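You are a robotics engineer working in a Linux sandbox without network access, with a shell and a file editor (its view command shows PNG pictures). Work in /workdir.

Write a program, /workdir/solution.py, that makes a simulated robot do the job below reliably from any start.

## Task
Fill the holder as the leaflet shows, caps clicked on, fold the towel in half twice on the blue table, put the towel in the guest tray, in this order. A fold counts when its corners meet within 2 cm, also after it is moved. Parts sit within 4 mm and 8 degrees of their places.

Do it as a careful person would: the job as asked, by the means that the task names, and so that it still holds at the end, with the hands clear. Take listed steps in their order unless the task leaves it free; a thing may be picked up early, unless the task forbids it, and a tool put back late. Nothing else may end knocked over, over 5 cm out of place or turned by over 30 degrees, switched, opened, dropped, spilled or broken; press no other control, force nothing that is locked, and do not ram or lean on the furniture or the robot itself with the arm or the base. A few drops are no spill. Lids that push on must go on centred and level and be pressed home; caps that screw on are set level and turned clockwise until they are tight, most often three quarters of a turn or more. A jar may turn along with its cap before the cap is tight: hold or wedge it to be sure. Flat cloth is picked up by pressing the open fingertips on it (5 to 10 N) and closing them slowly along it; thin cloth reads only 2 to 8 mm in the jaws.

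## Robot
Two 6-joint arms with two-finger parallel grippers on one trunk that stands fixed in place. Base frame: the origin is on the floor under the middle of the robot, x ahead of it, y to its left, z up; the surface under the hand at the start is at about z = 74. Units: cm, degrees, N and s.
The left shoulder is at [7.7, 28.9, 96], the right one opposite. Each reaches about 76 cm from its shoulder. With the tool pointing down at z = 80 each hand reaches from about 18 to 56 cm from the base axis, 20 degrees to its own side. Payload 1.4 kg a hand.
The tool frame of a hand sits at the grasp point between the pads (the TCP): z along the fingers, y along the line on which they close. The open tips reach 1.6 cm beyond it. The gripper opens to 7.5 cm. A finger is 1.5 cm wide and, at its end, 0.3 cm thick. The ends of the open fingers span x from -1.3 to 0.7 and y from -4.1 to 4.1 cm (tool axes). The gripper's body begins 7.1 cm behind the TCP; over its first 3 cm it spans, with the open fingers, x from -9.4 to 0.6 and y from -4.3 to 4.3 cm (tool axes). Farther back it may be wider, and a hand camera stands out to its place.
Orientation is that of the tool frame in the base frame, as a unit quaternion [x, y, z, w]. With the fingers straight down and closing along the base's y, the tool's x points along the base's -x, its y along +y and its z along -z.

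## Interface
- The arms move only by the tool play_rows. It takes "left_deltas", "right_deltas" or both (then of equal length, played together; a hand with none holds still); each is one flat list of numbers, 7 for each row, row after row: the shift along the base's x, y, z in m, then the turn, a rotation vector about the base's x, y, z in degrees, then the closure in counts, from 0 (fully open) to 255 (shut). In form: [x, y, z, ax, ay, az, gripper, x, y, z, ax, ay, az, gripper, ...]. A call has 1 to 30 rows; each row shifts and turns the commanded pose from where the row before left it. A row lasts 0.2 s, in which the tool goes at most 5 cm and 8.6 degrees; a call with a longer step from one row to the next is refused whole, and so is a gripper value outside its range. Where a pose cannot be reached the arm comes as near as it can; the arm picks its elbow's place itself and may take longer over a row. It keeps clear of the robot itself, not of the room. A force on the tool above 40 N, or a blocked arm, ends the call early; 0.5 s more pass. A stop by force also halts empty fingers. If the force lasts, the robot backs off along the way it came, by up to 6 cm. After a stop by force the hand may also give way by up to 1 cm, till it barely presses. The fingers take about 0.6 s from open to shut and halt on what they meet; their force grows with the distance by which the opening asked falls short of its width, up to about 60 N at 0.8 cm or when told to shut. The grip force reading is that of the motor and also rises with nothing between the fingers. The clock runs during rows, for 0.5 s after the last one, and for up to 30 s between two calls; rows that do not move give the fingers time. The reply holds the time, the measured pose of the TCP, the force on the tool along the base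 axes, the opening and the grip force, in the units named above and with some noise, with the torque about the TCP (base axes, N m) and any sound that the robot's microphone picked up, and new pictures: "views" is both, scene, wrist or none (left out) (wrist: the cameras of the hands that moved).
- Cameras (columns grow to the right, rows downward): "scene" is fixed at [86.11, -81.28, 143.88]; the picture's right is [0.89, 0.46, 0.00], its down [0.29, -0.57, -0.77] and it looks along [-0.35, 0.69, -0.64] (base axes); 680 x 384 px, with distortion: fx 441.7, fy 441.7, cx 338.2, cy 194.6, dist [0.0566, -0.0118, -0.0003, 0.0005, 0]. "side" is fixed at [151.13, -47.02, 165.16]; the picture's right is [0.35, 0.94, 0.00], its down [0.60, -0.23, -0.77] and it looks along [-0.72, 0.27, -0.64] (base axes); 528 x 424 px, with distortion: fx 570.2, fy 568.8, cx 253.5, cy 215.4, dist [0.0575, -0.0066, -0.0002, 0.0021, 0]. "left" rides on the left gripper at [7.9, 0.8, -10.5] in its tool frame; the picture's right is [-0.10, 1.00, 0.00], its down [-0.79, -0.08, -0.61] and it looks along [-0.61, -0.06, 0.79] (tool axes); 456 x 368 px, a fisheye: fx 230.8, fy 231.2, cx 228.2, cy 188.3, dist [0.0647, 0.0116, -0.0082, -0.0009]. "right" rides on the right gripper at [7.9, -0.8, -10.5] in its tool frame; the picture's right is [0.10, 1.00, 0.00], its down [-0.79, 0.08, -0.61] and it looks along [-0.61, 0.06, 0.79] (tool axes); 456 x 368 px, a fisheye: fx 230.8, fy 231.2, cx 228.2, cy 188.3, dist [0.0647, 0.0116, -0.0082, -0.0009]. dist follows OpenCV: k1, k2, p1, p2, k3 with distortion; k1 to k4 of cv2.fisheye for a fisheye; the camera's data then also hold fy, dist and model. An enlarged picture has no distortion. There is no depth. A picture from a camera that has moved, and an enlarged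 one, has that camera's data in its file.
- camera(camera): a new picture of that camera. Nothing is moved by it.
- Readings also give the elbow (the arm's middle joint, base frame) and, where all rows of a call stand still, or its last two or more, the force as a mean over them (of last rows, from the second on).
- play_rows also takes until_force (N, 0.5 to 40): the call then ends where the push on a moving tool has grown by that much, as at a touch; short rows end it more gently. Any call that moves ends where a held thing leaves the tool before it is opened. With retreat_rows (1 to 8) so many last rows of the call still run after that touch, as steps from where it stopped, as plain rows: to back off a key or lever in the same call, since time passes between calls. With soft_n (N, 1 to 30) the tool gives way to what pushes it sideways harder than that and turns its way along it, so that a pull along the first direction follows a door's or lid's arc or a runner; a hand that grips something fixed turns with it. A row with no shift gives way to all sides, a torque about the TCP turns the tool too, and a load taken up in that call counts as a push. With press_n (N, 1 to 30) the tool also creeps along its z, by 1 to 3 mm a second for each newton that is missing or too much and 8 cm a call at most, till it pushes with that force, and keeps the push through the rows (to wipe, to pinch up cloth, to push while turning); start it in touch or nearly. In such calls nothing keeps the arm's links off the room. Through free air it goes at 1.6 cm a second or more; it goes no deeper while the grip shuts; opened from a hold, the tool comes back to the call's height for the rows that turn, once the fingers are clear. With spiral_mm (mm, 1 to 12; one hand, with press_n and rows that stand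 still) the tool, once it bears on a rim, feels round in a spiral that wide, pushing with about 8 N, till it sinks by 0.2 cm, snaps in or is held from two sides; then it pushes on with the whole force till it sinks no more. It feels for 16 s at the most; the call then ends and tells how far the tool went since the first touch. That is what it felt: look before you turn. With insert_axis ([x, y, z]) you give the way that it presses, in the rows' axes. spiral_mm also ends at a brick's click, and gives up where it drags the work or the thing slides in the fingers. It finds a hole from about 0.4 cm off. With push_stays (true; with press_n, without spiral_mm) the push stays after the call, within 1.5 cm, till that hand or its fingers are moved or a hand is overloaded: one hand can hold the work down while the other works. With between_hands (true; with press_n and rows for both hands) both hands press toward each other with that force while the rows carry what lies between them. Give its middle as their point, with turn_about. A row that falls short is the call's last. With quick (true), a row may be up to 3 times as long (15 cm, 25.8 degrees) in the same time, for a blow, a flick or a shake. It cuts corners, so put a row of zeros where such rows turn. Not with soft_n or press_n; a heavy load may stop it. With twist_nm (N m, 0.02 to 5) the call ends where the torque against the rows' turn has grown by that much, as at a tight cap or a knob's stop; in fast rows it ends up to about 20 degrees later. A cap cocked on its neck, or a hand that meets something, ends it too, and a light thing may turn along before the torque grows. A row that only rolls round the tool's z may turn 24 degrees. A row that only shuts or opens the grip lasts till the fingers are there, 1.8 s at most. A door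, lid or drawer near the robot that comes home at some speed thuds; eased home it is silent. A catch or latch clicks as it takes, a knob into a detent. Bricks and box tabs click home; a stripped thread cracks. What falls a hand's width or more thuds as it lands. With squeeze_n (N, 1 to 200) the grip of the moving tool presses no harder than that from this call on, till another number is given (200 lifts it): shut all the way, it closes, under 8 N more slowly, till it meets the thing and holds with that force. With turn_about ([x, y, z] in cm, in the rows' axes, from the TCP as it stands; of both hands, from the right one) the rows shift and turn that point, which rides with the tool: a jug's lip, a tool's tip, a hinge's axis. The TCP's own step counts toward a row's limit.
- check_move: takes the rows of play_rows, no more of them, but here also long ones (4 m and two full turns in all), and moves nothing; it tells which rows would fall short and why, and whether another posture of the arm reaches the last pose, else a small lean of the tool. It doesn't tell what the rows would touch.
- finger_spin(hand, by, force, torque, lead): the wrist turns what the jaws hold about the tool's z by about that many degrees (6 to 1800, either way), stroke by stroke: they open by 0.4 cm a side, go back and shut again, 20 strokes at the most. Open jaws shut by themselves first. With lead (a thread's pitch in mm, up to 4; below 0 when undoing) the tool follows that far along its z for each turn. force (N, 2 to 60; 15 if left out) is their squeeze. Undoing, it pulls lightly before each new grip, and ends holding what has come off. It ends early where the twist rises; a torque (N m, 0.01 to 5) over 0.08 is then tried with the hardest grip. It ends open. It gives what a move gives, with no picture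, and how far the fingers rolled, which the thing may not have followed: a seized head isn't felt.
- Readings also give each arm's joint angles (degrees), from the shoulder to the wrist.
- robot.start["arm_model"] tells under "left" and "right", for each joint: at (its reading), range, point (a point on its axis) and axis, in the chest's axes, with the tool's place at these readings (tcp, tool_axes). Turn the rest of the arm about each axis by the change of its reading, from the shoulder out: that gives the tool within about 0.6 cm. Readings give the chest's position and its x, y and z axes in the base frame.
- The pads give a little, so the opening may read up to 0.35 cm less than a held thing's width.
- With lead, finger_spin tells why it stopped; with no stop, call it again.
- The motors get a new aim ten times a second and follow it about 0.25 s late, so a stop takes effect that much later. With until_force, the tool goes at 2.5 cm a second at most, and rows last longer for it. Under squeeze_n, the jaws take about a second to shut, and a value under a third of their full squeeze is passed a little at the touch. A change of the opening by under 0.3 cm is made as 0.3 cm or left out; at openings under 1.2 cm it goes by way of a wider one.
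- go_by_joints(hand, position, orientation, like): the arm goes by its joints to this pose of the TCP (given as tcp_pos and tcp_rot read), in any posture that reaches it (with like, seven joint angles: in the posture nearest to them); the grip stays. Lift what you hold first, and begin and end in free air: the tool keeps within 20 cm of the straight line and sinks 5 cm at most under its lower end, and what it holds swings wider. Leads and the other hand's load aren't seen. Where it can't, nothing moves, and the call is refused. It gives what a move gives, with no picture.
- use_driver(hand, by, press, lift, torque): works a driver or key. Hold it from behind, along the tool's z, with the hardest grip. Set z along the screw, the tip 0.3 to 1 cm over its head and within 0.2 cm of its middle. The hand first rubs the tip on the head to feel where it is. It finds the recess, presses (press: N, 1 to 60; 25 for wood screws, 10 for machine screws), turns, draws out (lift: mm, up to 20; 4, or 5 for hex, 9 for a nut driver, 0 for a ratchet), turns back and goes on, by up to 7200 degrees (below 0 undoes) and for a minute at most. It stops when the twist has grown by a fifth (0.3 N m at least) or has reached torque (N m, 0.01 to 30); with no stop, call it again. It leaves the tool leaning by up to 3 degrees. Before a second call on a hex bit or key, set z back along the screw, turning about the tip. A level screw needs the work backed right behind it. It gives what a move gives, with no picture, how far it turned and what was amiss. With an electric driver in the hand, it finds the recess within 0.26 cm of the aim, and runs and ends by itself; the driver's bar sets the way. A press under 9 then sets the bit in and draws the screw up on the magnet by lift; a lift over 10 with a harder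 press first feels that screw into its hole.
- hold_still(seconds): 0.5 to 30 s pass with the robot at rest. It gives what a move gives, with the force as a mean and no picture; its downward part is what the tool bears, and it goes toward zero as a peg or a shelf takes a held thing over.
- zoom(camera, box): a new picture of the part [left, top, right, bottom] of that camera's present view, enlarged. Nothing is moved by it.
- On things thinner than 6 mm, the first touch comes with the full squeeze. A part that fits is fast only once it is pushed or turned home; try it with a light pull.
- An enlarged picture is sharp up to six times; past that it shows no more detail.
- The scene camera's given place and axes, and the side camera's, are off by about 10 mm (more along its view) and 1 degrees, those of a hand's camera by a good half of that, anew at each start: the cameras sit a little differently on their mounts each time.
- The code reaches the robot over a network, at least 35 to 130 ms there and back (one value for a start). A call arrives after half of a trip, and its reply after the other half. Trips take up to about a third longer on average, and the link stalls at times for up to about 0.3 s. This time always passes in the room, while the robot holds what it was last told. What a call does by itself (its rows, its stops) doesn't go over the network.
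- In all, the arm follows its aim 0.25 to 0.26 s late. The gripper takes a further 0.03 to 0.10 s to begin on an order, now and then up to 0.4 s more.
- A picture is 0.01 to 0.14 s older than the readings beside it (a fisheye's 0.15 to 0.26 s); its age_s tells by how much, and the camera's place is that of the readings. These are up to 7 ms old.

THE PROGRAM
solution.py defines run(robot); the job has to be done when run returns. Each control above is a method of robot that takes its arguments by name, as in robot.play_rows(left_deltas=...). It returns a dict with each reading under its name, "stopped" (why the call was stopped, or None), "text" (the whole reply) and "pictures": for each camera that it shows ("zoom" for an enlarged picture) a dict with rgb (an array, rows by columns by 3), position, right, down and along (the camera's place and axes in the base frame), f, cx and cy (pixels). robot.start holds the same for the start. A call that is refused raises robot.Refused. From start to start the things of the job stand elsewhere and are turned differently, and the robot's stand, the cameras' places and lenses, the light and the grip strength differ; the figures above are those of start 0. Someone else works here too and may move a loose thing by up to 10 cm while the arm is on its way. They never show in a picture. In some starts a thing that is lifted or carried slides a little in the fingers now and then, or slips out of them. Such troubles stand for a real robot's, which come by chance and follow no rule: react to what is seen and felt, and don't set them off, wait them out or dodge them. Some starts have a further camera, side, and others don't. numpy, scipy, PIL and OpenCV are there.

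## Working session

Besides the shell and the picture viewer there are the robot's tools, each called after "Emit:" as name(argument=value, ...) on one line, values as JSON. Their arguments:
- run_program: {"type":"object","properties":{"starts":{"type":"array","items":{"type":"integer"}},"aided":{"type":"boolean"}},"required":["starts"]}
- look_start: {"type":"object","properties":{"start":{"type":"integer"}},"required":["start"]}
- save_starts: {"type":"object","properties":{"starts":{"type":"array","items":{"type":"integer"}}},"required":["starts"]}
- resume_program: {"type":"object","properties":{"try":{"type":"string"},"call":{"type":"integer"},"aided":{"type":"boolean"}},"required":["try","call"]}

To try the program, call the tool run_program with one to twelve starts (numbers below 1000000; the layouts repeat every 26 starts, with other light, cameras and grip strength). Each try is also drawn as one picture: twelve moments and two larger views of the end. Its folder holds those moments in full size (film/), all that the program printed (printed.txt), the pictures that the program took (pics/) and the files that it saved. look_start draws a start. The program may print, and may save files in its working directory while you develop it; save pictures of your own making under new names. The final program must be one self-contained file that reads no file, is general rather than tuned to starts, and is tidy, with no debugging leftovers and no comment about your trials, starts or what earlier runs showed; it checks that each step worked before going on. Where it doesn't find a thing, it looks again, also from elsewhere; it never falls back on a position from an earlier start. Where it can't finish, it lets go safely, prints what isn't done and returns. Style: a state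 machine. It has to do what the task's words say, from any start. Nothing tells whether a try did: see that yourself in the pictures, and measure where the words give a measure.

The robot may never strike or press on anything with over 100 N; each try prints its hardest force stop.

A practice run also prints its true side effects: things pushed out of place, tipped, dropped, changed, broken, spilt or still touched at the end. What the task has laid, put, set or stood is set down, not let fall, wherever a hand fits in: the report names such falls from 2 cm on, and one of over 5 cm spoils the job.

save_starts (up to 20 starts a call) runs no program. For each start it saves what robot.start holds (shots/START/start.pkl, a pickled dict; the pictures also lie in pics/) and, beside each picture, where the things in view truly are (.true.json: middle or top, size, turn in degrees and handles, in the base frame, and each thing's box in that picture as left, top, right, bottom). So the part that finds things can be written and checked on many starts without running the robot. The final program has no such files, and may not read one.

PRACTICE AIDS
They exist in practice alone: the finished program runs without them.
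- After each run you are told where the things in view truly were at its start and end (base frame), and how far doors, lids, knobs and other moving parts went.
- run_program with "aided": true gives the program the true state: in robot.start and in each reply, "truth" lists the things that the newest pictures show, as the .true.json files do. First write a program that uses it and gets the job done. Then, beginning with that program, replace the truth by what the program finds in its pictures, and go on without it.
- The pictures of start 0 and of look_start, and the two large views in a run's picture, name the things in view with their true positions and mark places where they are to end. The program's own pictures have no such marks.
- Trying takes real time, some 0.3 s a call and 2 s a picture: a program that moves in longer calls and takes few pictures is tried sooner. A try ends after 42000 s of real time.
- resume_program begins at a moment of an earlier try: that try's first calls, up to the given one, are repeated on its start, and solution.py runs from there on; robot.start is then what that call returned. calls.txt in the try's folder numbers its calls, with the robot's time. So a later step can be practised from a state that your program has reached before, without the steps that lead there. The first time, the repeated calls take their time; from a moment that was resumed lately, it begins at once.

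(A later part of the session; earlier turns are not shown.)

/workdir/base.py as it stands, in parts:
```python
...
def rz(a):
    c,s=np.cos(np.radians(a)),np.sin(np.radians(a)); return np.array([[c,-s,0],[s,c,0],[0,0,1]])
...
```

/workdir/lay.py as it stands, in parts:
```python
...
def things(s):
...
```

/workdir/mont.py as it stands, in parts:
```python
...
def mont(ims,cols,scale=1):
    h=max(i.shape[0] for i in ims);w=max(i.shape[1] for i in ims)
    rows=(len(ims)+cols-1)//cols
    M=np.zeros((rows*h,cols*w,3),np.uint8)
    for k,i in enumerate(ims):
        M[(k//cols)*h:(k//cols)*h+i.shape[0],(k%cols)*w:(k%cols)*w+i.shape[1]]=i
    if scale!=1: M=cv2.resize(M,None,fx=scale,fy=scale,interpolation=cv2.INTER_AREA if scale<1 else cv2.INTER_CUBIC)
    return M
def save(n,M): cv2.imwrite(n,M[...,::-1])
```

```bash
cd /workdir; cat see.py; cat lay.py mont.py vw.py
```

```text
from base import *
from scipy import ndimage
TABLE_Z=74.0
GREEN,ORANGE,BLUE,PINK,PURPLE,WHITE,TABLE,YELLOW,BROWN,OTHER,DARK=range(11)
CNAME=['green','orange','blue','pink','purple','white','table','yellow','brown','other','dark']
# log(R/G), log(B/G) relative to the table's own colour: segments (class, from, to)
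PALETTE=[(GREEN,(-.20,-.50),(-.65,-.68)),(GREEN,(-.25,-.35),(-.55,-.6)),(ORANGE,(.66,-.80),(.85,-1.45)),(BLUE,(-.33,.20),(-.65,.33)),
 (PINK,(.60,-.04),(.85,.05)),(PURPLE,(.45,.27),(.62,.46)),(WHITE,(.19,-.20),(.27,-.33)),(TABLE,(-.06,.03),(.04,-.04)),
 (YELLOW,(.39,-.75),(.50,-1.6)),(BROWN,(.50,-.52),(.58,-.66)),(OTHER,(.30,-.48),(.34,-.56))]
def _lut():
    g=(np.arange(256)-128)/64.; a,b=np.meshgrid(g,g,indexing='ij'); P=np.stack([a,b],-1)
    D=np.full((256,256,10),9.)
    for k,p,q in PALETTE:
        p,q=np.array(p),np.array(q); t=np.clip((P-p)@(q-p)/((q-p)@(q-p)),0,1)
        D[...,k]=np.minimum(D[...,k],np.linalg.norm(P-p-t[...,None]*(q-p),axis=-1))
    return D.argmin(-1).astype(np.uint8)
LUT=_lut()
class View(Cam):
    def __init__(s,d,ref=None):
        Cam.__init__(s,d)
        s.im=cv2.GaussianBlur(s.rgb.astype(np.float32),(0,0),.7); s.H,s.W=s.im.shape[:2]
        L=np.log(s.im+4); ch=np.stack([L[...,0]-L[...,1],L[...,2]-L[...,1]],-1); lum=s.im.max(-1)
        sub=ch[::3,::3].reshape(-1,2); l=lum[::3,::3].ravel()
        t=np.array([-.21,.18]) if ref is None else ref[:2]
        m=(np.linalg.norm(sub-t,axis=1)<(.17 if ref is None else .06))&(l>40)
        if m.mean()>.08:
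            for _ in range(4):
                t=np.median(sub[m],0); m=(np.linalg.norm(sub-t,axis=1)<.09)&(l>40)
            s.ref=np.array([t[0],t[1],np.median(l[m])])
        else: s.ref=np.array([t[0],t[1],105.]) if ref is None else ref
        s.ch=ch-s.ref[:2].astype(np.float32); s.lum=lum/s.ref[2]
        q=np.clip(s.ch*64+128.5,0,255).astype(np.uint8); s.lab=LUT[q[...,0],q[...,1]]
        dull=np.isin(s.lab,(WHITE,OTHER,BROWN))
        s.lab[(dull&(s.lum<.62))|(s.lum<.22)]=DARK
    def at(s,A,uv,fill=0,nearest=False):
        uv=np.asarray(uv,np.float32); f=uv.reshape(-1,uv.shape[-2],2) if uv.ndim>2 else uv[None]
        out=cv2.remap(A,f,None,cv2.INTER_NEAREST if nearest else cv2.INTER_LINEAR,borderMode=cv2.BORDER_CONSTANT,borderValue=(fill,)*3)
        return out.reshape(uv.shape[:-1]+A.shape[2:])
    def label(s,uv): return s.at(s.lab,uv,255,True)
    def scale(s,X): return s.fx/np.linalg.norm(np.asarray(X)-s.p)
    def topview(s,A,z,box,px,fill=0,nearest=False):
        x,y=np.meshgrid(np.arange(box[0],box[2],px),np.arange(box[1],box[3],px),indexing='ij')
        X=np.stack([x,y,np.full_like(x,z)],-1); uv=s.proj(X); uv[((X-s.p)@s.R[:,2])<1]=-9
        return s.at(A,uv,fill,nearest)
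BODY=[(1.4,0),(1.6,.2),(1.6,5.2),(1.45,5.65),(1.1,5.95),(.7,6.05)]
NECK=[(.72,6.05),(.72,7.2)]
TALC=[(1.4,0),(1.6,.2),(1.6,6.4),(1.4,6.6)]
CAP=[(1.25,0),(1.25,1.55),(1.1,1.7)]
RING=[(2.2,0)]
PITCH=5.6
ANG=np.arange(36)*np.pi/18
CIRC=np.c_[np.cos(ANG),np.sin(ANG),0*ANG]
def parts(kind):
    if kind==WHITE: return [(CAP,(WHITE,))]
    if kind==PURPLE: return [(TALC,(PURPLE,WHITE))]
    return [(BODY,(kind,WHITE)),(NECK,(WHITE,))]
def solid(profile): return np.concatenate([CIRC*r+[0,0,z] for r,z in profile])
def hull(view,X): return cv2.convexHull(view.proj(X).astype(np.float32))[:,0]
def outline(view,profile,p,R,n=48):
    L=solid(profile); uv=view.proj(p+L@R.T)
    i=cv2.convexHull(uv.astype(np.float32),returnPoints=False)[:,0]; j=np.roll(i,-1)
    d=uv[j]-uv[i]; ln=np.linalg.norm(d,axis=1)+1e-9; cum=np.r_[0,np.cumsum(ln)]
    t=(np.arange(n)+.5)/n*cum[-1]; k=np.searchsorted(cum,t)-1; f=((t-cum[k])/ln[k])[:,None]
    return L[i[k]]*(1-f)+L[j[k]]*f,np.c_[d[k,1],-d[k,0]]/ln[k,None]
def within(poly,uv,margin=0):
    d=np.roll(poly,-1,0)-poly; n=np.c_[d[:,1],-d[:,0]]; n=n/(np.linalg.norm(n,axis=1,keepdims=True)+1e-9)
    return ((uv[:,None]-poly)*n).sum(-1).max(1)<margin
def edges(view,uv,nrm,reach,classes,w=2.5):
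    """offset along each normal to where the given colours end, and how clear that edge is"""
    step=max(.5,reach/14); w=max(2,int(round(w/step))); n=int(reach/step)+w+3; t=np.arange(-n,n+1)*step
    pts=uv[:,None]+nrm[:,None]*t[None,:,None]
    lab=view.label(pts); o=np.isin(lab,classes).astype(float); bad=(lab==255)|(lab==DARK)
    ker=np.r_[np.ones(w),0,-np.ones(w)]/w
    r=ndimage.correlate1d(o,ker,axis=1,mode='nearest')
    hid=ndimage.correlate1d(bad.astype(float),np.maximum(-ker,0),axis=1,mode='nearest')
    rr=r*(1-.4*(t/reach)**2)*(abs(t)<=reach); k=rr.argmax(1); row=np.arange(len(uv))
    c=view.at(view.im,pts); g=np.linalg.norm(np.gradient(c,axis=1),axis=-1)
    off=t[k]; span=max(1.5,step*1.2)
    for _ in range(3):
        wt=g**2*np.exp(-.5*((t-off[:,None])/span)**2)+1e-9; off=(wt*t).sum(1)/wt.sum(1)
    q=np.clip((r[row,k]-.4)/.4,0,1)*(hid[row,k]<.6)
    seen=(~bad[:,n+2:n+2+w]).mean(1)>.5
    return off,q,seen
def contour(view,pts,p,R,reach,hide=(),n=48):
    """edge points of a thing: local points, normals, measured pixels, weights"""
    out=[]; hulls=[hull(view,p+solid(pr)@R.T) for pr,_ in pts]; total=0
    for i,(pr,cl) in enumerate(pts):
        L,nr=outline(view,pr,p,R,n if i==0 else n//2); uv=view.proj(p+L@R.T); keep=np.ones(len(L),bool)
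        for hl in list(hide)+hulls[i+1:]: keep&=~within(hl,uv,1.5)
        if i: keep&=~within(hulls[0],uv,-1)|((L[:,2]>pr[0][1]+.3))
        if not keep.any(): continue
        off,q,seen=edges(view,uv[keep],nr[keep],reach,cl)
        out.append((L[keep],nr[keep],uv[keep]+nr[keep]*off[:,None],q))
    return [np.concatenate(x) for x in zip(*out)] if out else None
def solve(fun,x,weight,tol,prior=None,iters=4):
    """robust Gauss-Newton: residuals fun(x), optional (mean, sigma) prior"""
    x=np.array(x,float); r=fun(x); J=np.stack([(fun(x+e)-r)/1e-3 for e in np.eye(len(x))*1e-3],1); d=np.zeros(len(x))
    P=np.eye(len(x))*1e-4 if prior is None else np.diag(1/np.asarray(prior[1],float)**2); m=0*x if prior is None else prior[0]-x
    for it in range(iters+2):
        e=r+J@d; w=weight/(1+(e/(tol*max(1,3-it)))**2)**2
        Hs=J.T@(J*w[:,None])+P; d=np.linalg.solve(Hs,P@m-J.T@(w*r))
    return x+d,r+J@d,Hs
def spot(view,pts,p,R=np.eye(3),reach=.8,hide=()):
    """slides a thing's outline across the picture till it fits; gives the shifted place and the fit's quality"""
    p=np.array(p,float); sc=view.scale(p); d=unit(p-view.p); a=unit(np.cross(d,view.R[:,1])); E=np.array([a,np.cross(d,a)])
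    for rc in (max(reach*sc,3),max(reach*sc/2.5,2.5),max(.12*sc,2)):
        c=contour(view,pts,p,R,rc,hide)
        if c is None or c[3].sum()<4: return p,0,None
        L,nr,uv,q=c; X=p+L@R.T
        x,e,Hs=solve(lambda x:((view.proj(X+x@E)-uv)*nr).sum(1),[0,0],q,max(rc/3,.8)); p=p+x@E
    good=q*(abs(e)<max(1.1,.09*sc)); N=(nr*good[:,None]).T@nr
    return p,good.sum()/len(good),N
def match(view,kind,p,reach):
    """best template fit of a standing thing near p: place and score"""
    sc=view.scale(p); pts=parts(kind); hl=[hull(view,p+solid(pr)) for pr,_ in pts]; al=np.concatenate(hl)
    k=min(1,5/sc); rim=max(2,int(.5*sc*k+.5)); lo=al.min(0)-(rim+1)/k; size=np.ceil((al.max(0)-lo)*k+rim+2).astype(int)
    if size.max()>200 or size.min()<5: return p,-1
    masks=[]
    for h in hl:
        m=np.zeros(size[::-1],np.uint8); cv2.fillConvexPoly(m,np.round((h-lo)*k*16).astype(np.int32),1,shift=4); masks.append(m)
    if len(masks)>1: masks[0][masks[1]>0]=0
    whole=np.max(masks,0); around=cv2.dilate(whole,cv2.getStructuringElement(cv2.MORPH_ELLIPSE,(2*rim+1,)*2))-cv2.dilate(whole,np.ones((3,3),np.uint8))*(rim>2)-whole*(rim<=2)
    n=int(reach*sc*k)+1; gx,gy=np.meshgrid(np.arange(-n,size[0]+n),np.arange(-n,size[1]+n)); lab=view.label(np.stack([gx,gy],-1)/k+lo)
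    def cover(values,m):
        t=np.zeros(256,np.float32)
        for c,v in values.items(): t[c]=v
        return cv2.matchTemplate(t[lab],m.astype(np.float32),cv2.TM_CCORR)/max(m.sum(),1)
    if kind==WHITE: S=cover({WHITE:1},whole)-cover({WHITE:1.2,YELLOW:.8,OTHER:.6,BROWN:.4,DARK:.3,255:.3,GREEN:.2,ORANGE:.2,BLUE:.1,PINK:.2,PURPLE:.2},around)
    else:
        S=np.minimum(cover({kind:1},masks[0])*2.5,cover({kind:1,WHITE:.8,DARK:.3},masks[0]))-cover({kind:1.2,WHITE:.6,OTHER:.4,BROWN:.5},around)
        if len(masks)>1: S=S-.25*(1-cover({WHITE:1,OTHER:.7},masks[1]))
    j,i=np.unravel_index(S.argmax(),S.shape); mid=UP*mid_height(kind)
    return view.onz(view.proj(p+mid)+np.array([i-n,j-n])/k,p[2]+mid[2])-mid,float(S[j,i])
def mid_height(kind): return .85 if kind==WHITE else 3.3
def detect(view,kind,z=TABLE_Z,near=None,radius=200):
    """all standing things of one kind: (foot, quality, pixel of its middle)"""
    n,_,st,cen=cv2.connectedComponentsWithStats((view.lab==kind).astype(np.uint8)); out=[]; mid=UP*mid_height(kind)
    for i in range(1,n):
        if st[i,4]<8 or view.ray(cen[i])[2]>-.12: continue
        p=view.onz(cen[i],z+mid[2])-mid; area=st[i,4]/view.scale(p+mid)**2
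        if not(0<p[0]<95 and abs(p[1])<85) or area<1.5 or area>(14 if kind==WHITE else 70): continue
        if near is not None and np.linalg.norm((p-near)[:2])>radius+4: continue
        p,sc=match(view,kind,p,1.2 if kind==WHITE else 3)
        if sc<.42: continue
        p,q,N=spot(view,parts(kind),p,reach=.5)
        if q<.4: continue
        uv=view.proj(p+mid); p=view.onz(uv,z+mid[2])-mid
        if not any(np.linalg.norm(p-o[0])<2 for o in out): out.append((p,q*sc,uv,N))
    return sorted(out,key=lambda o:-o[1])
def holes(h): return np.array([[h[0],h[1],TABLE_Z+2.4]])+np.arange(-2,3)[:,None]*PITCH*rz(h[2])[:,0]
def find_holder(view,box=(20,-45,90,60),px=.3):
    lab=view.topview(view.lab,TABLE_Z+2.4,box,px,255,True)
    g=np.arange(-10,11)*px; r=np.hypot(*np.meshgrid(g,g)); inner=((r<2.2)&(r>1.4)).astype(np.float32); outer=((r>2.45)&(r<3)).astype(np.float32)
    plate=cv2.filter2D(np.isin(lab,(WHITE,OTHER)).astype(np.float32),-1,outer/outer.sum())
    A=[np.sqrt(np.clip(cv2.filter2D(((lab==k)+.6*(lab==(9,BROWN,TABLE,9,PINK)[k])*(k in(1,2,4))).astype(np.float32),-1,inner/inner.sum()-.7*outer/outer.sum()),0,1)*np.clip(plate*1.5,0,1)) for k in range(5)]
    A=[cv2.dilate(a,np.ones((3,3),np.uint8)) for a in A]; pad=int(2*PITCH/px)+2; A=[np.pad(a,pad) for a in A]; n,m=lab.shape; best=(0,None)
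    for yaw in np.arange(-180,180,2.5):
        u=rz(yaw)[:2,0]*PITCH/px; S=0
        for k in range(5):
            i,j=np.round(u*(k-2)).astype(int)+pad; S=S+A[k][i:i+n,j:j+m]
        i,j=np.unravel_index(S.argmax(),S.shape)
        if S[i,j]>best[0]: best=(S[i,j],np.array([box[0]+i*px,box[1]+j*px,yaw]))
    return best[1],best[0]/5
RING_COLOURS=[(GREEN,TABLE),(ORANGE,BROWN),(BLUE,TABLE),(PINK,PURPLE),(PURPLE,PINK,TABLE)]
def fingertip(view,uv0,reach=26):
    """pixel of the very end of a dark finger that points up in the picture"""
    x0,y0=int(uv0[0])-reach,int(uv0[1])-reach
    if min(x0,y0)<0: return None
    k=4; lum=cv2.resize(view.im[y0:y0+3*reach,x0:x0+2*reach].max(-1),None,fx=k,fy=k,interpolation=cv2.INTER_CUBIC)
    lab=view.lab[y0:y0+3*reach,x0:x0+2*reach]; dark=lum<.6*view.ref[2]
    n,cc=cv2.connectedComponents(dark.astype(np.uint8)); ids=np.bincount(cc[-1],minlength=2)[1:]
    if not ids.any(): return None
    m=cc==ids.argmax()+1; top=np.nonzero(m.any(1))[0][0]
    if top<5*k: return None
    cx=int(np.nonzero(m[top])[0].mean()); win=np.s_[top-4*k:top+7*k,max(0,cx-7*k):cx+7*k]
    far=cv2.dilate(m.astype(np.uint8),np.ones((4*k+1,)*2,np.uint8))[win]==0; back=lum[win][far]
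    if far.sum()<50 or np.percentile(back,90)>1.25*np.percentile(back,10): return None
    level=(np.median(back)+np.median(lum[win][m[win]]))/2
    ys,xs=np.nonzero((lum[win]<level)&~far); near=ys<=ys.min()+2*k; w=np.bincount(ys[near]-ys.min())
    y=ys.min()+np.searchsorted(np.cumsum(w),k*k)
    return (np.array([xs[near].mean()+win[1].start,y+win[0].start])+.5)/k-.5+[x0,y0]
import json,glob,pickle,numpy as np
def things(s):
    out={}
    caps=[]
    for f in glob.glob(f'shots/{s}/pics/*.true.json'):
        for t in json.load(open(f))['things']:
            if t['name']=='bottle cap':
                if not any(np.allclose(t['centre'],c['centre']) for c in caps): caps.append(t)
            else: out[t['name']]=t
    out['caps']=caps
    return out
def start(s): return pickle.load(open(f'shots/{s}/start.pkl','rb'))
import sys,pickle,numpy as np,cv2
def mont(ims,cols,scale=1):
    h=max(i.shape[0] for i in ims);w=max(i.shape[1] for i in ims)
    rows=(len(ims)+cols-1)//cols
    M=np.zeros((rows*h,cols*w,3),np.uint8)
    for k,i in enumerate(ims):
        M[(k//cols)*h:(k//cols)*h+i.shape[0],(k%cols)*w:(k%cols)*w+i.shape[1]]=i
    if scale!=1: M=cv2.resize(M,None,fx=scale,fy=scale,interpolation=cv2.INTER_AREA if scale<1 else cv2.INTER_CUBIC)
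    return M
def save(n,M): cv2.imwrite(n,M[...,::-1])
import sys,glob
from mont import *
cols=int(sys.argv[1]); sc=float(sys.argv[2]); f=[x for a in sys.argv[3:] for x in sorted(glob.glob(a))]
ims=[]
for x in f:
    i=cv2.imread(x)[...,::-1].copy(); cv2.putText(i,x.split('/')[-1][:-4],(3,16),0,.55,(255,255,0),2); ims.append(i)
save('v/a.png',mont(ims,cols,sc)); print(len(f))
```

```bash
cd /workdir; cat cal1.py cal2.py t2.py tw.py
```

```text
from see import *
from lay import things
from scipy.optimize import least_squares
NAMES=['mini shampoo bottle','mini hair oil bottle','mini body wash bottle','mini lotion bottle','talc shaker']
out={}
for s in (0,1,6,18):
    T=things(s); log=pickle.load(open(f'runs/009_start{s}/log.pkl','rb')); hd=T['bottle holder']; H=holes([*hd['centre'][:2],hd['yaw']])
    objs=[(k,np.array([*T[n]['centre'][:2],74.])) for k,n in enumerate(NAMES)]+[(WHITE,np.array([*c['centre'][:2],74.])) for c in T['caps']]
    views=[]
    for r in log:
        h=r['hand']; v=View(r['pictures'][h]); p0,R0_=v.p.copy(),v.R.copy(); obs=[]
        for k in range(6):
            for p,q,uv,N in detect(v,k):
                c=[(np.degrees(np.arccos(v.ray(uv)@unit(o+UP*mid_height(k)-v.p))),i) for i,(kk,o) in enumerate(objs) if kk==k]
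                if min(c)[0]<(9 if k<5 else 6) and q>.45: i=min(c)[1]; obs.append((objs[i][1]+UP*mid_height(k),uv))
        if len(obs)<2: continue
        def setp(x): v.p=p0+x[:3]; v.R=rotm(x[3:])@R0_
        def res(x):
            setp(x); return np.r_[(v.proj(np.array([o[0] for o in obs]))-np.array([o[1] for o in obs])).ravel(),x[:3]/1.,x[3:]/5]
        x=least_squares(res,np.zeros(6),loss='cauchy',f_scale=3).x; setp(x)
        for it in range(2):
            obs=[];ids=[]
            hl=[hull(v,o+solid(pr)) for k,o in objs for pr,_ in parts(k)]; own=[i for i,(k,o) in enumerate(objs) for _ in parts(k)]
            dist=[np.linalg.norm(objs[i][1]-v.p) for i in own]
            for i,(k,o) in enumerate(objs):
                if (o-v.p)@v.R[:,2]<3: continue
                p,q,N=spot(v,parts(k),o,reach=.6,hide=[a for a,j,d in zip(hl,own,dist) if j!=i and d<np.linalg.norm(o-v.p)])
                if q>.65 and np.linalg.eigvalsh(N)[0]>6: m=UP*mid_height(k); obs.append((o+m,v.proj(p+m))); ids.append(i)
            for k,c in enumerate(H):
                if v.scale(c)*abs(unit(c-v.p)[2])<2.2: continue
                p,q,N=spot(v,[(RING,RING_COLOURS[k])],c,reach=.5,hide=hl)
                if q>.65 and np.linalg.eigvalsh(N)[0]>6: obs.append((c,v.proj(p))); ids.append(10+k)
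            if len(obs)<3: break
            o=least_squares(res,x,loss='cauchy',f_scale=1); x=o.x; setp(x)
        if len(obs)<3: continue
        K=Kin(h); a=K.canon(r[h+'_joint angles'])
        views.append(dict(hand=h,a=a,tp=np.array(r[h+'_tcp_pos']),tq=r[h+'_tcp_rot'],cam={k:x for k,x in r['pictures'][h].items() if k!='rgb'},X=np.array([o[0] for o in obs]),uv=np.array([o[1] for o in obs]),ids=ids,x=x))
        if s==1: print(h,len(obs),a.round(0),x,np.sqrt((o.fun[:-6]**2).mean()).round(2))
    out[s]=views
pickle.dump(out,open('cal_obs.pkl','wb'))
from see import *
from scipy.optimize import least_squares
import sys
D=pickle.load(open('cal_obs.pkl','rb'))
AX=[2,1,1,1,0,2]
def torque(K,a):
    ch=K.chain(a); pts=[c[0] for c in ch]; R=ch[-1][1]
    m=[((pts[1]+pts[2])/2,1.2,1),((pts[2]+pts[3])/2,.9,2),((pts[3]+pts[4])/2,.45,3),(pts[4]+R@[0,0,3],.4,4),(pts[4]+R@[0.5,0,9],.55,5)]
    return np.array([sum(np.cross(p-pts[j],[0,0,-9.81*w])@ch[j][1][:,AX[j]] for p,w,l in m if l>=j)/100 for j in range(6)])
def fit(s,h,terms,verbose=False):
    V=[v for v in D[s] if v['hand']==h]; K=Kin(h)
    ids=sorted({i for v in V for i in v['ids'] if i<10})
    prev=None
    for v in V:
        v['c']=Cam(v['cam']); tp,tR=v['tp'],Rot.from_quat(v['tq']).as_matrix(); 
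        v['tau']=torque(K,v['a']); v['dir']=np.sign(v['a']-prev)*(abs(v['a']-prev)>1) if prev is not None else 0*v['a']; prev=v['a']
    c=V[0]['c']; 
    mp=np.mean([Rot.from_quat(v['tq']).as_matrix().T@(v['c'].p-v['tp']) for v in V],0); mR=Rot.from_matrix([Rot.from_quat(v['tq']).as_matrix().T@v['c'].R for v in V]).mean().as_matrix()
    for v in V:
        R=v['c'].R@mR.T; p=v['c'].p-R@mp; a=K.ik(p,R,-3); v['a2']=v['a'] if a is None or abs(a-v['a']).max()>.5 else a; v['c0']=Cam(v['cam'])
    spec=dict(off=[4]*6,mt=[1.5]*3,mr=[2]*3,obj=[.04]*(2*len(ids)),pitch=[.1])
    extra=dict(flex=[1e-6,.5,.5,2,2,1e-6],play=[1e-6,1,1,1,1,1e-6],back=[1]*6,base=[2]*3+[2]*2,f=[.02,3,3],gain=[.02]*6,sin=[1]*12,link=[.3]*4)
    for t in terms: spec[t]=extra[t]
    sig=np.concatenate(list(spec.values())); cut=np.cumsum([len(x) for x in spec.values()])[:-1]
    def res(x,split=False):
        P=dict(zip(spec,np.split(x,cut))); out=[]
        for v in V:
            a=v['a2']+P['off']
            if 'flex' in P: a=a+P['flex']*v['tau']
            if 'play' in P: a=a+P['play']*np.tanh(v['tau']/.05)
            if 'back' in P: a=a+P['back']*v['dir']
            if 'gain' in P: a=a+P['gain']*v['a2']
            if 'sin' in P: a=a+P['sin'][:6]*np.sin(np.radians(v['a2']))+P['sin'][6:]*(np.cos(np.radians(v['a2']))-1)
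            p,R=K.fk(a)
            if 'base' in P: Rb=rotm([*P['base'][3:],0]); p=K.base+Rb@(p-K.base)+P['base'][:3]; R=Rb@R
            c=v['c0']; c.p=p+R@(mp+P['mt']); c.R=R@rotm(P['mr'])@mR
            if 'f' in P: c.fx=v['c'].fx*(1+P['f'][0]); c.fy=v['c'].fy*(1+P['f'][0]); c.cx=v['c'].cx+P['f'][1]; c.cy=v['c'].cy+P['f'][2]
            X=v['X'].copy()
            for n,i in enumerate(v['ids']):
                if i<10: X[n,:2]+=P['obj'].reshape(-1,2)[ids.index(i)]
                else: X[n]+=(i-12)*P['pitch'][0]*rz(-45 if s==0 else -90)[:,0]
            out.append((c.proj(X)-v['uv']).ravel())
        if split: return out,P
        return np.r_[np.concatenate(out)/.4,x/sig]
    o=least_squares(res,np.zeros(len(sig)),loss='soft_l1',f_scale=3,x_scale=sig,max_nfev=25)
    out,P=res(o.x,True); e=np.concatenate(out)
    print(s,h,terms,'rms %.2f med %.2f'%(np.sqrt((e**2).mean()),np.median(abs(e))*1.48))
    if verbose: print('    ',{k:np.round(v,3 if k in('f','gain') else 2).tolist() for k,v in P.items() if k!='obj'})
    return V,out,mp,mR
if __name__=='__main__':
  for s in(1,6):
    for t in ([],['flex'],['flex','back'],['flex','base'],['flex','f'],['flex','gain'],['flex','sin'],['flex','play']):
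        V,out,mp,mR=fit(s,'left',t,True)
  print(mp,mR)
from see import *
from lay import *
from scipy.optimize import least_squares
def meas(r,h):
    v=View(r['pictures'][h]); p,R=np.array(r[h+'_tcp_pos']),Rot.from_quat(r[h+'_tcp_rot']).as_matrix()
    uv=[fingertip(v,v.proj(p+R@[0,y,1.6])) for y in(-3.85,3.85)]
    return v,p,R,uv
def tri(v,p,R,uv):
    d=v.ray(np.array(uv))@R; c=R.T@(v.p-p)
    t=np.linalg.lstsq(np.c_[-d[0],d[1]],[0,7.7,0],rcond=None)[0]; 
    return c,c+(d[0]*t[0]+d[1]*t[1])/2,d[1]*t[1]-d[0]*t[0]
A=[]
for s in range(26):
    r=start(s)
    for h in('left','right'):
        v,p,R,uv=meas(r,h)
        if uv[0] is not None and uv[1] is not None: c,m,e=tri(v,p,R,uv); print(s,h,c,m,e); A.append(m)
print(np.mean(A,0),np.std(A,0),len(A))
for s in (0,1,6,18):
  for h in('left','right'):
    U=[[],[]]
    for r in pickle.load(open(f'runs/009_start{s}/log.pkl','rb')):
        if r['hand']==h and r[h+'_finger_gap']>7.4:
            v,p,R,uv=meas(r,h)
            for i in(0,1):
                if uv[i] is not None: U[i].append(uv[i])
    print(s,h,[(len(u),np.median(u,0),np.median(abs(u-np.median(u,0)),0)*1.5) for u in U],tri(v,p,R,[np.median(u,0) for u in U]))
from base import *
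import os
def fixed(B):
    n=int(os.getcwd().split('start')[-1])
    B.fixed={k:B.pic(k) for k in ('scene','side')}
NS=[0]
def snap(B,c=None,rad=26,cams=('scene','side')):
    for k in cams:
        tw=B.thing('towel'); cc=np.array(tw['centre']) if c is None else np.array(c,float)
        cam=B.zoomat(k,cc,rad); im=cam.rgb.copy(); tw=B.thing('towel')
        for j,uv in enumerate(cam.proj(np.array(tw['own_corners']))):
            cv2.putText(im,str(j),tuple(int(x) for x in uv+[-4,4]),0,.5,(255,0,0),2)
        cv2.imwrite('o%02d%s.png'%(NS[0],k[:2]),im[...,::-1])
    print('snap',NS[0],'t',B.r.get('time_s'),'real',round(time.time()-T0),tw['own_corners'],tw['top_z'],tw['lies_open']); NS[0]+=1
    return np.array(tw['own_corners'])
T0=time.time()
def both(B,tg,step=3,turn=7,**k):
    n=max(len(B.line(h,[t],step,turn)) for h,t in tg.items())
    return B.play({h:B.line(h,[t],n=n) for h,t in tg.items()},**k)
def pinch(B,h,p,R,opening=4.5,press=6,top=81):
    p=np.array([p[0],p[1],top])
    B.jmove(h,p+[0,0,4],R); B.shut(h,255*(1-opening/7.5)); B.move(h,p,R); B.move(h,[p[0],p[1],77.5],R)
    B.move(h,[p[0],p[1],74],R,until_force=5); B.show(h,'touch')
    g=B.grip[h]
    B.play({h:[[0]*6+[x] for x in np.linspace(g,255,9)[1:]]},press_n=press); B.show(h,'shut')
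```

```bash
cd /workdir; python vw.py 2 1.0 'start0/pics/000_scene.png' 'start0/pics/000_side.png' 'start0/pics/000_left.png' 'start0/pics/000_right.png'; python - <<'E'
from lay import *
for s in range(26):
    T=things(s); h=T['bottle holder']; t=T.get('guest tray'); w=T['towel']
    print(s,'H',np.round(h['centre'][:2]),round(h['yaw']),'T',np.round(t['centre'][:2]),round(t['yaw']),'W',np.round(w['centre'][:2]),'B',[tuple(int(round(x)) for x in T[n]['centre'][:2]) for n in ['mini shampoo bottle','mini hair oil bottle','mini body wash bottle','mini lotion bottle','talc shaker']],'C',[tuple(int(round(x)) for x in c['centre'][:2]) for c in T['caps']])
print(things(0).keys()); print(things(0)['towel']); print(things(0)['bottle holder']); print(things(0)['mini shampoo bottle']); print(things(0)['caps'][0])
E
```

```text
4Traceback (most recent call last):
  File "<stdin>", line 4, in <module>
TypeError: 'NoneType' object is not subscriptable
```

View /workdir/v/a.png

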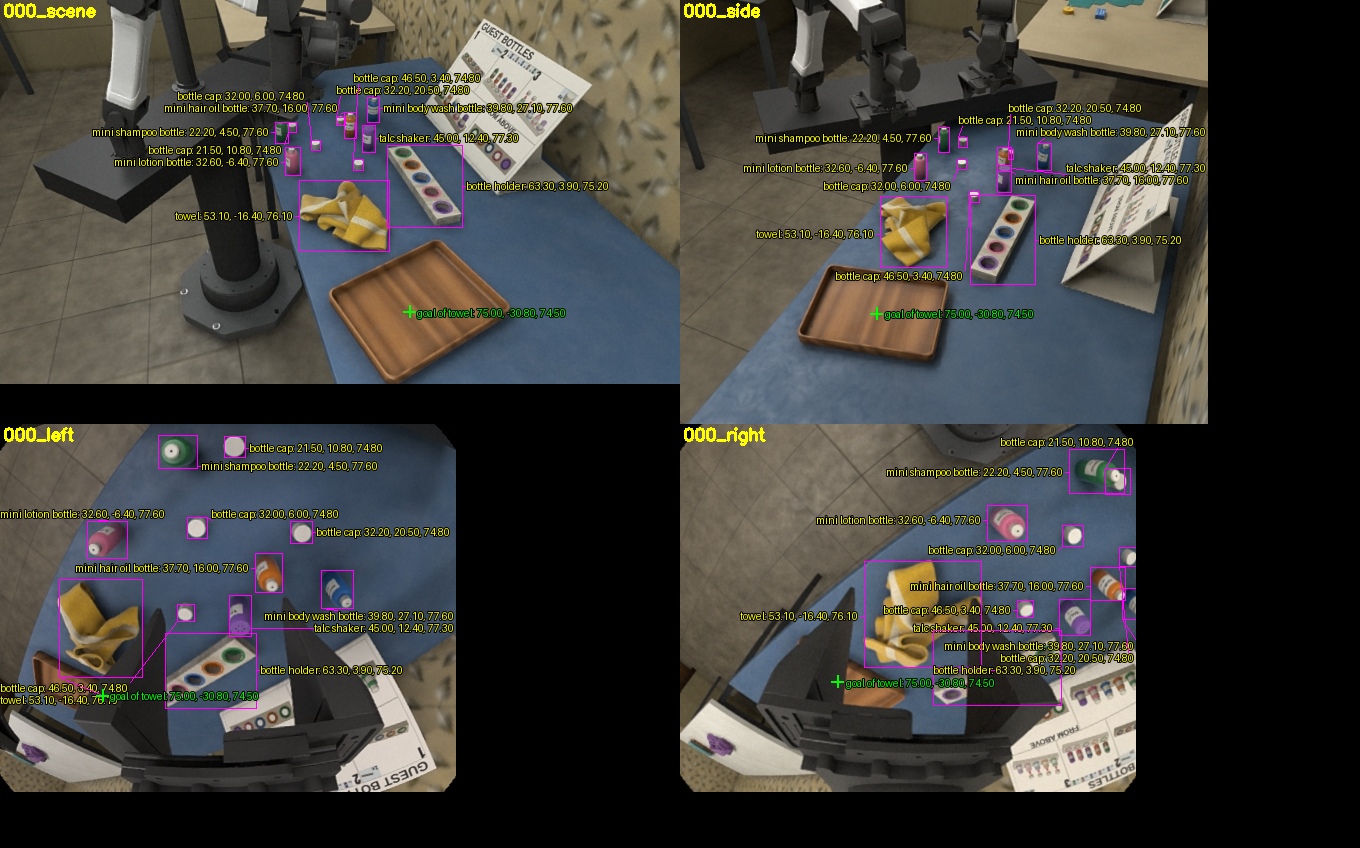

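```bash
cd /workdir; python - <<'E'
from lay import *
T=things(0);print(T.keys())
for k,v in T.items(): print(k,v if k!='caps' else v[0])
E
cat shots/0/pics/*scene.true.json | head -c 300
```

```text
dict_keys(['mini shampoo bottle', 'mini hair oil bottle', 'mini body wash bottle', 'mini lotion bottle', 'talc shaker', 'towel', 'blue table', 'tray', 'bottle holder', 'caps'])
mini shampoo bottle {'name': 'mini shampoo bottle', 'centre': [22.2, 4.5, 77.6], 'size': [3.2, 3.2, 7.2], 'yaw': -44.0, 'tilt': 0, 'foot_top_z': [74.0, 81.2], 'box': [158, 11, 197, 44]}
mini hair oil bottle {'name': 'mini hair oil bottle', 'centre': [37.7, 16.0, 77.6], 'size': [3.2, 3.2, 7.2], 'yaw': 0.0, 'tilt': 0, 'foot_top_z': [74.0, 81.2], 'box': [255, 129, 282, 168]}
mini body wash bottle {'name': 'mini body wash bottle', 'centre': [39.8, 27.1, 77.6], 'size': [3.2, 3.2, 7.2], 'yaw': 13.0, 'tilt': 0, 'foot_top_z': [74.0, 81.2], 'box': [321, 146, 353, 184]}
mini lotion bottle {'name': 'mini lotion bottle', 'centre': [32.6, -6.4, 77.6], 'size': [3.2, 3.2, 7.2], 'yaw': -63.0, 'tilt': 0, 'foot_top_z': [74.0, 81.2], 'box': [87, 97, 127, 134]}
talc shaker {'name': 'talc shaker', 'centre': [45.0, 12.4, 77.3], 'size': [3.2, 3.2, 6.6], 'yaw': -27.0, 'tilt': 0, 'foot_top_z': [74.0, 80.6], 'box': [229, 171, 251, 212]}
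towel {'name': 'towel', 'centre': [53.1, -16.4, 76.1], 'corners': [[41.0, -14.9, 74.4], [58.6, -23.6, 76.5], [64.4, -20.8, 74.6], [46.2, -5.3, 74.3]], 'top_z': 81.0, 'own_corners': [[44.6, -13.7, 74.3], [55.3, -21.4, 74.3], [56.1, -24.1, 77.1], [46.2, -5.3, 74.3]], 'lies_open': 0.24, 'box': [59, 155, 142, 253]}
blue table {'name': 'blue table', 'top': [64.3, 4.9, 74.0], 'size': [139.0, 71.0], 'yaw': -45.0}
tray {'name': 'tray', 'top': [75.0, -30.8, 74.5], 'size': [19.0, 26.0], 'yaw': -31.0}
bottle holder {'name': 'bottle holder', 'centre': [63.3, 3.9, 75.2], 'size': [28.6, 6.0, 2.4], 'yaw': -45.0, 'tilt': 0, 'foot_top_z': [74.0, 76.4], 'box': [165, 209, 256, 284]}
caps {'name': 'bottle cap', 'centre': [21.5, 10.8, 74.8], 'size': [2.5, 2.5, 1.7], 'yaw': -145.0, 'tilt': 0, 'foot_top_z': [74.0, 75.7], 'box': [278, 137, 287, 147]}
{"time_s": 0.0, "things": [{"name": "mini shampoo bottle", "centre": [22.2, 4.5, 77.6], "size": [3.2, 3.2, 7.2], "yaw": -44.0, "tilt": 0, "foot_top_z": [74.0, 81.2], "box": [275, 122, 288, 143]}, {"name": "mini hair oil bottle", "centre": [37.7, 16.0, 77.6], "size": [3.2, 3.2, 7.2], "yaw": 0.0, "til
```

```bash
cd /workdir; cat > map.py <<'E'
from lay import *
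from base import *
from mont import *
N=['mini shampoo bottle','mini hair oil bottle','mini body wash bottle','mini lotion bottle','talc shaker']
COL=[(0,160,60),(255,140,0),(40,100,255),(255,100,170),(150,60,220)]
ims=[]
for s in range(26):
    T=things(s); k=2.2; im=np.full((220,330,3),40,np.uint8)
    P=lambda p:(int(165-p[1]*k),int(210-p[0]*k))
    def rect(c,sz,yaw,col,f=False):
        pts=np.array([P(np.array(c[:2])+rz(yaw)[:2,:2]@[a*sz[0]/2,b*sz[1]/2]) for a,b in((1,1),(1,-1),(-1,-1),(-1,1))])
        cv2.fillPoly(im,[pts],col) if f else cv2.polylines(im,[pts],True,col)
    t=T['blue table']; rect(t['top'],t['size'],t['yaw'],(60,80,110),True)
    h=T['bottle holder']; rect(h['centre'],h['size'],h['yaw'],(230,230,230),True)
    t=T['tray']; rect(t['top'],[20,27],t['yaw'],(150,90,50),True)
    cv2.fillPoly(im,[np.array([P(c) for c in T['towel']['corners']])],(220,190,40))
    for n,c in zip(N,COL): cv2.circle(im,P(T[n]['centre']),4,c,-1)
    for c in T['caps']: cv2.circle(im,P(c['centre']),3,(255,255,255),-1)
    for i,c in enumerate(COL): cv2.circle(im,P(np.array(h['centre'])+(i-2)*5.6*rz(h['yaw'])[:,0]),4,c,1)
    for y in(30,-30):
        cv2.circle(im,P([6,y]),3,(255,0,0),-1); cv2.circle(im,P([6,y]),int(67*k),(120,120,120),1); cv2.circle(im,P([6,y]),int(48*k),(90,90,90),1)
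    rect([3,0],[20,90],0,(0,0,0))
    cv2.putText(im,str(s),(3,16),0,.6,(255,255,0),2); ims.append(im)
save('v/a.png',mont(ims,5))
E
python map.py
```

```text
Traceback (most recent call last):
  File "/workdir/map.py", line 14, in <module>
    h=T['bottle holder']; rect(h['centre'],h['size'],h['yaw'],(230,230,230),True)
      ~^^^^^^^^^^^^^^^^^
KeyError: 'bottle holder'
```

View /workdir/v/a.png

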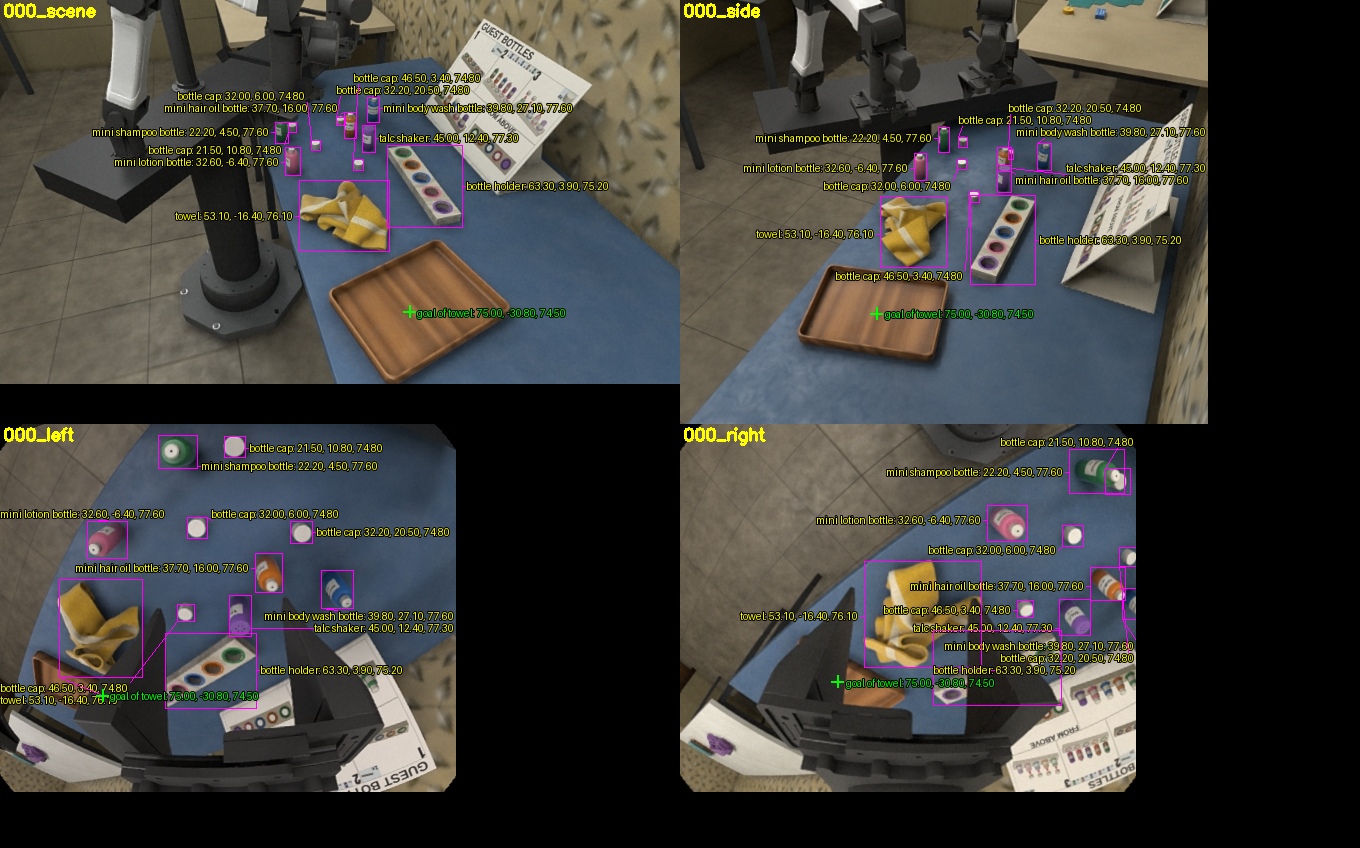

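```bash
cd /workdir; python - <<'E'
from lay import *
for s in range(26):
    T=things(s)
    if len(T)!=10 or len(T['caps'])!=4: print(s,list(T),len(T['caps']))
E
python - <<'E'
import re
s=open('/workdir/map.py').read()
s=s.replace("h=T['bottle holder']; rect","h=T.get('bottle holder') or dict(centre=[*T['blue table']['top'][:2],75],size=[28.6,6],yaw=T['blue table']['yaw']); rect")
s=s.replace("for n,c in zip(N,COL): cv2.circle(im,P(T[n]['centre']),4,c,-1)","[cv2.circle(im,P(T[n]['centre']),4,c,-1) for n,c in zip(N,COL) if n in T]")
open('/workdir/map.py','w').write(s)
E
python map.py
```

```text
1 ['mini shampoo bottle', 'mini hair oil bottle', 'mini body wash bottle', 'mini lotion bottle', 'talc shaker', 'towel', 'blue table', 'tray', 'bottle holder', 'guest tray', 'caps'] 4
2 ['mini shampoo bottle', 'mini hair oil bottle', 'mini body wash bottle', 'mini lotion bottle', 'talc shaker', 'towel', 'blue table', 'tray', 'guest tray', 'bottle holder', 'caps'] 4
3 ['mini shampoo bottle', 'mini hair oil bottle', 'mini body wash bottle', 'mini lotion bottle', 'talc shaker', 'towel', 'blue table', 'tray', 'bottle holder', 'guest tray', 'caps'] 4
5 ['mini shampoo bottle', 'mini hair oil bottle', 'mini body wash bottle', 'mini lotion bottle', 'talc shaker', 'towel', 'blue table', 'tray', 'bottle holder', 'guest tray', 'caps'] 4
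7 ['mini shampoo bottle', 'mini hair oil bottle', 'mini body wash bottle', 'mini lotion bottle', 'talc shaker', 'towel', 'blue table', 'tray', 'bottle holder', 'leaflet', 'caps'] 4
8 ['mini shampoo bottle', 'mini hair oil bottle', 'mini body wash bottle', 'mini lotion bottle', 'talc shaker', 'towel', 'blue table', 'tray', 'guest tray', 'bottle holder', 'caps'] 4
9 ['mini shampoo bottle', 'mini hair oil bottle', 'mini body wash bottle', 'mini lotion bottle', 'talc shaker', 'towel', 'blue table', 'tray', 'guest tray', 'bottle holder', 'caps'] 4
10 ['mini shampoo bottle', 'mini hair oil bottle', 'mini body wash bottle', 'mini lotion bottle', 'talc shaker', 'towel', 'blue table', 'tray', 'bottle holder', 'guest tray', 'leaflet', 'caps'] 4
12 ['mini shampoo bottle', 'mini hair oil bottle', 'mini body wash bottle', 'mini lotion bottle', 'talc shaker', 'towel', 'blue table', 'tray', 'bottle holder', 'guest tray', 'caps'] 4
13 ['mini shampoo bottle', 'mini hair oil bottle', 'mini body wash bottle', 'mini lotion bottle', 'talc shaker', 'towel', 'blue table', 'tray', 'bottle holder', 'guest tray', 'caps'] 4
15 ['mini shampoo bottle', 'mini hair oil bottle', 'mini body wash bottle', 'mini lotion bottle', 'talc shaker', 'towel', 'blue table', 'tray', 'bottle holder', 'leaflet', 'caps'] 4
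16 ['mini shampoo bottle', 'mini hair oil bottle', 'mini body wash bottle', 'mini lotion bottle', 'talc shaker', 'towel', 'blue table', 'tray', 'caps'] 4
17 ['mini shampoo bottle', 'mini hair oil bottle', 'mini body wash bottle', 'mini lotion bottle', 'talc shaker', 'towel', 'blue table', 'tray', 'bottle holder', 'leaflet', 'caps'] 4
18 ['mini shampoo bottle', 'mini hair oil bottle', 'mini body wash bottle', 'mini lotion bottle', 'talc shaker', 'towel', 'blue table', 'tray', 'guest tray', 'bottle holder', 'caps'] 4
19 ['mini shampoo bottle', 'mini hair oil bottle', 'mini body wash bottle', 'mini lotion bottle', 'talc shaker', 'towel', 'blue table', 'tray', 'bottle holder', 'guest tray', 'leaflet', 'caps'] 4
22 ['mini shampoo bottle', 'mini hair oil bottle', 'mini body wash bottle', 'mini lotion bottle', 'talc shaker', 'towel', 'blue table', 'tray', 'bottle holder', 'guest tray', 'leaflet', 'caps'] 4
24 ['mini shampoo bottle', 'mini hair oil bottle', 'mini body wash bottle', 'mini lotion bottle', 'talc shaker', 'towel', 'blue table', 'tray', 'bottle holder', 'guest tray', 'leaflet', 'caps'] 4
25 ['mini shampoo bottle', 'mini hair oil bottle', 'mini body wash bottle', 'mini lotion bottle', 'talc shaker', 'towel', 'blue table', 'tray', 'bottle holder', 'guest tray', 'caps'] 4
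```

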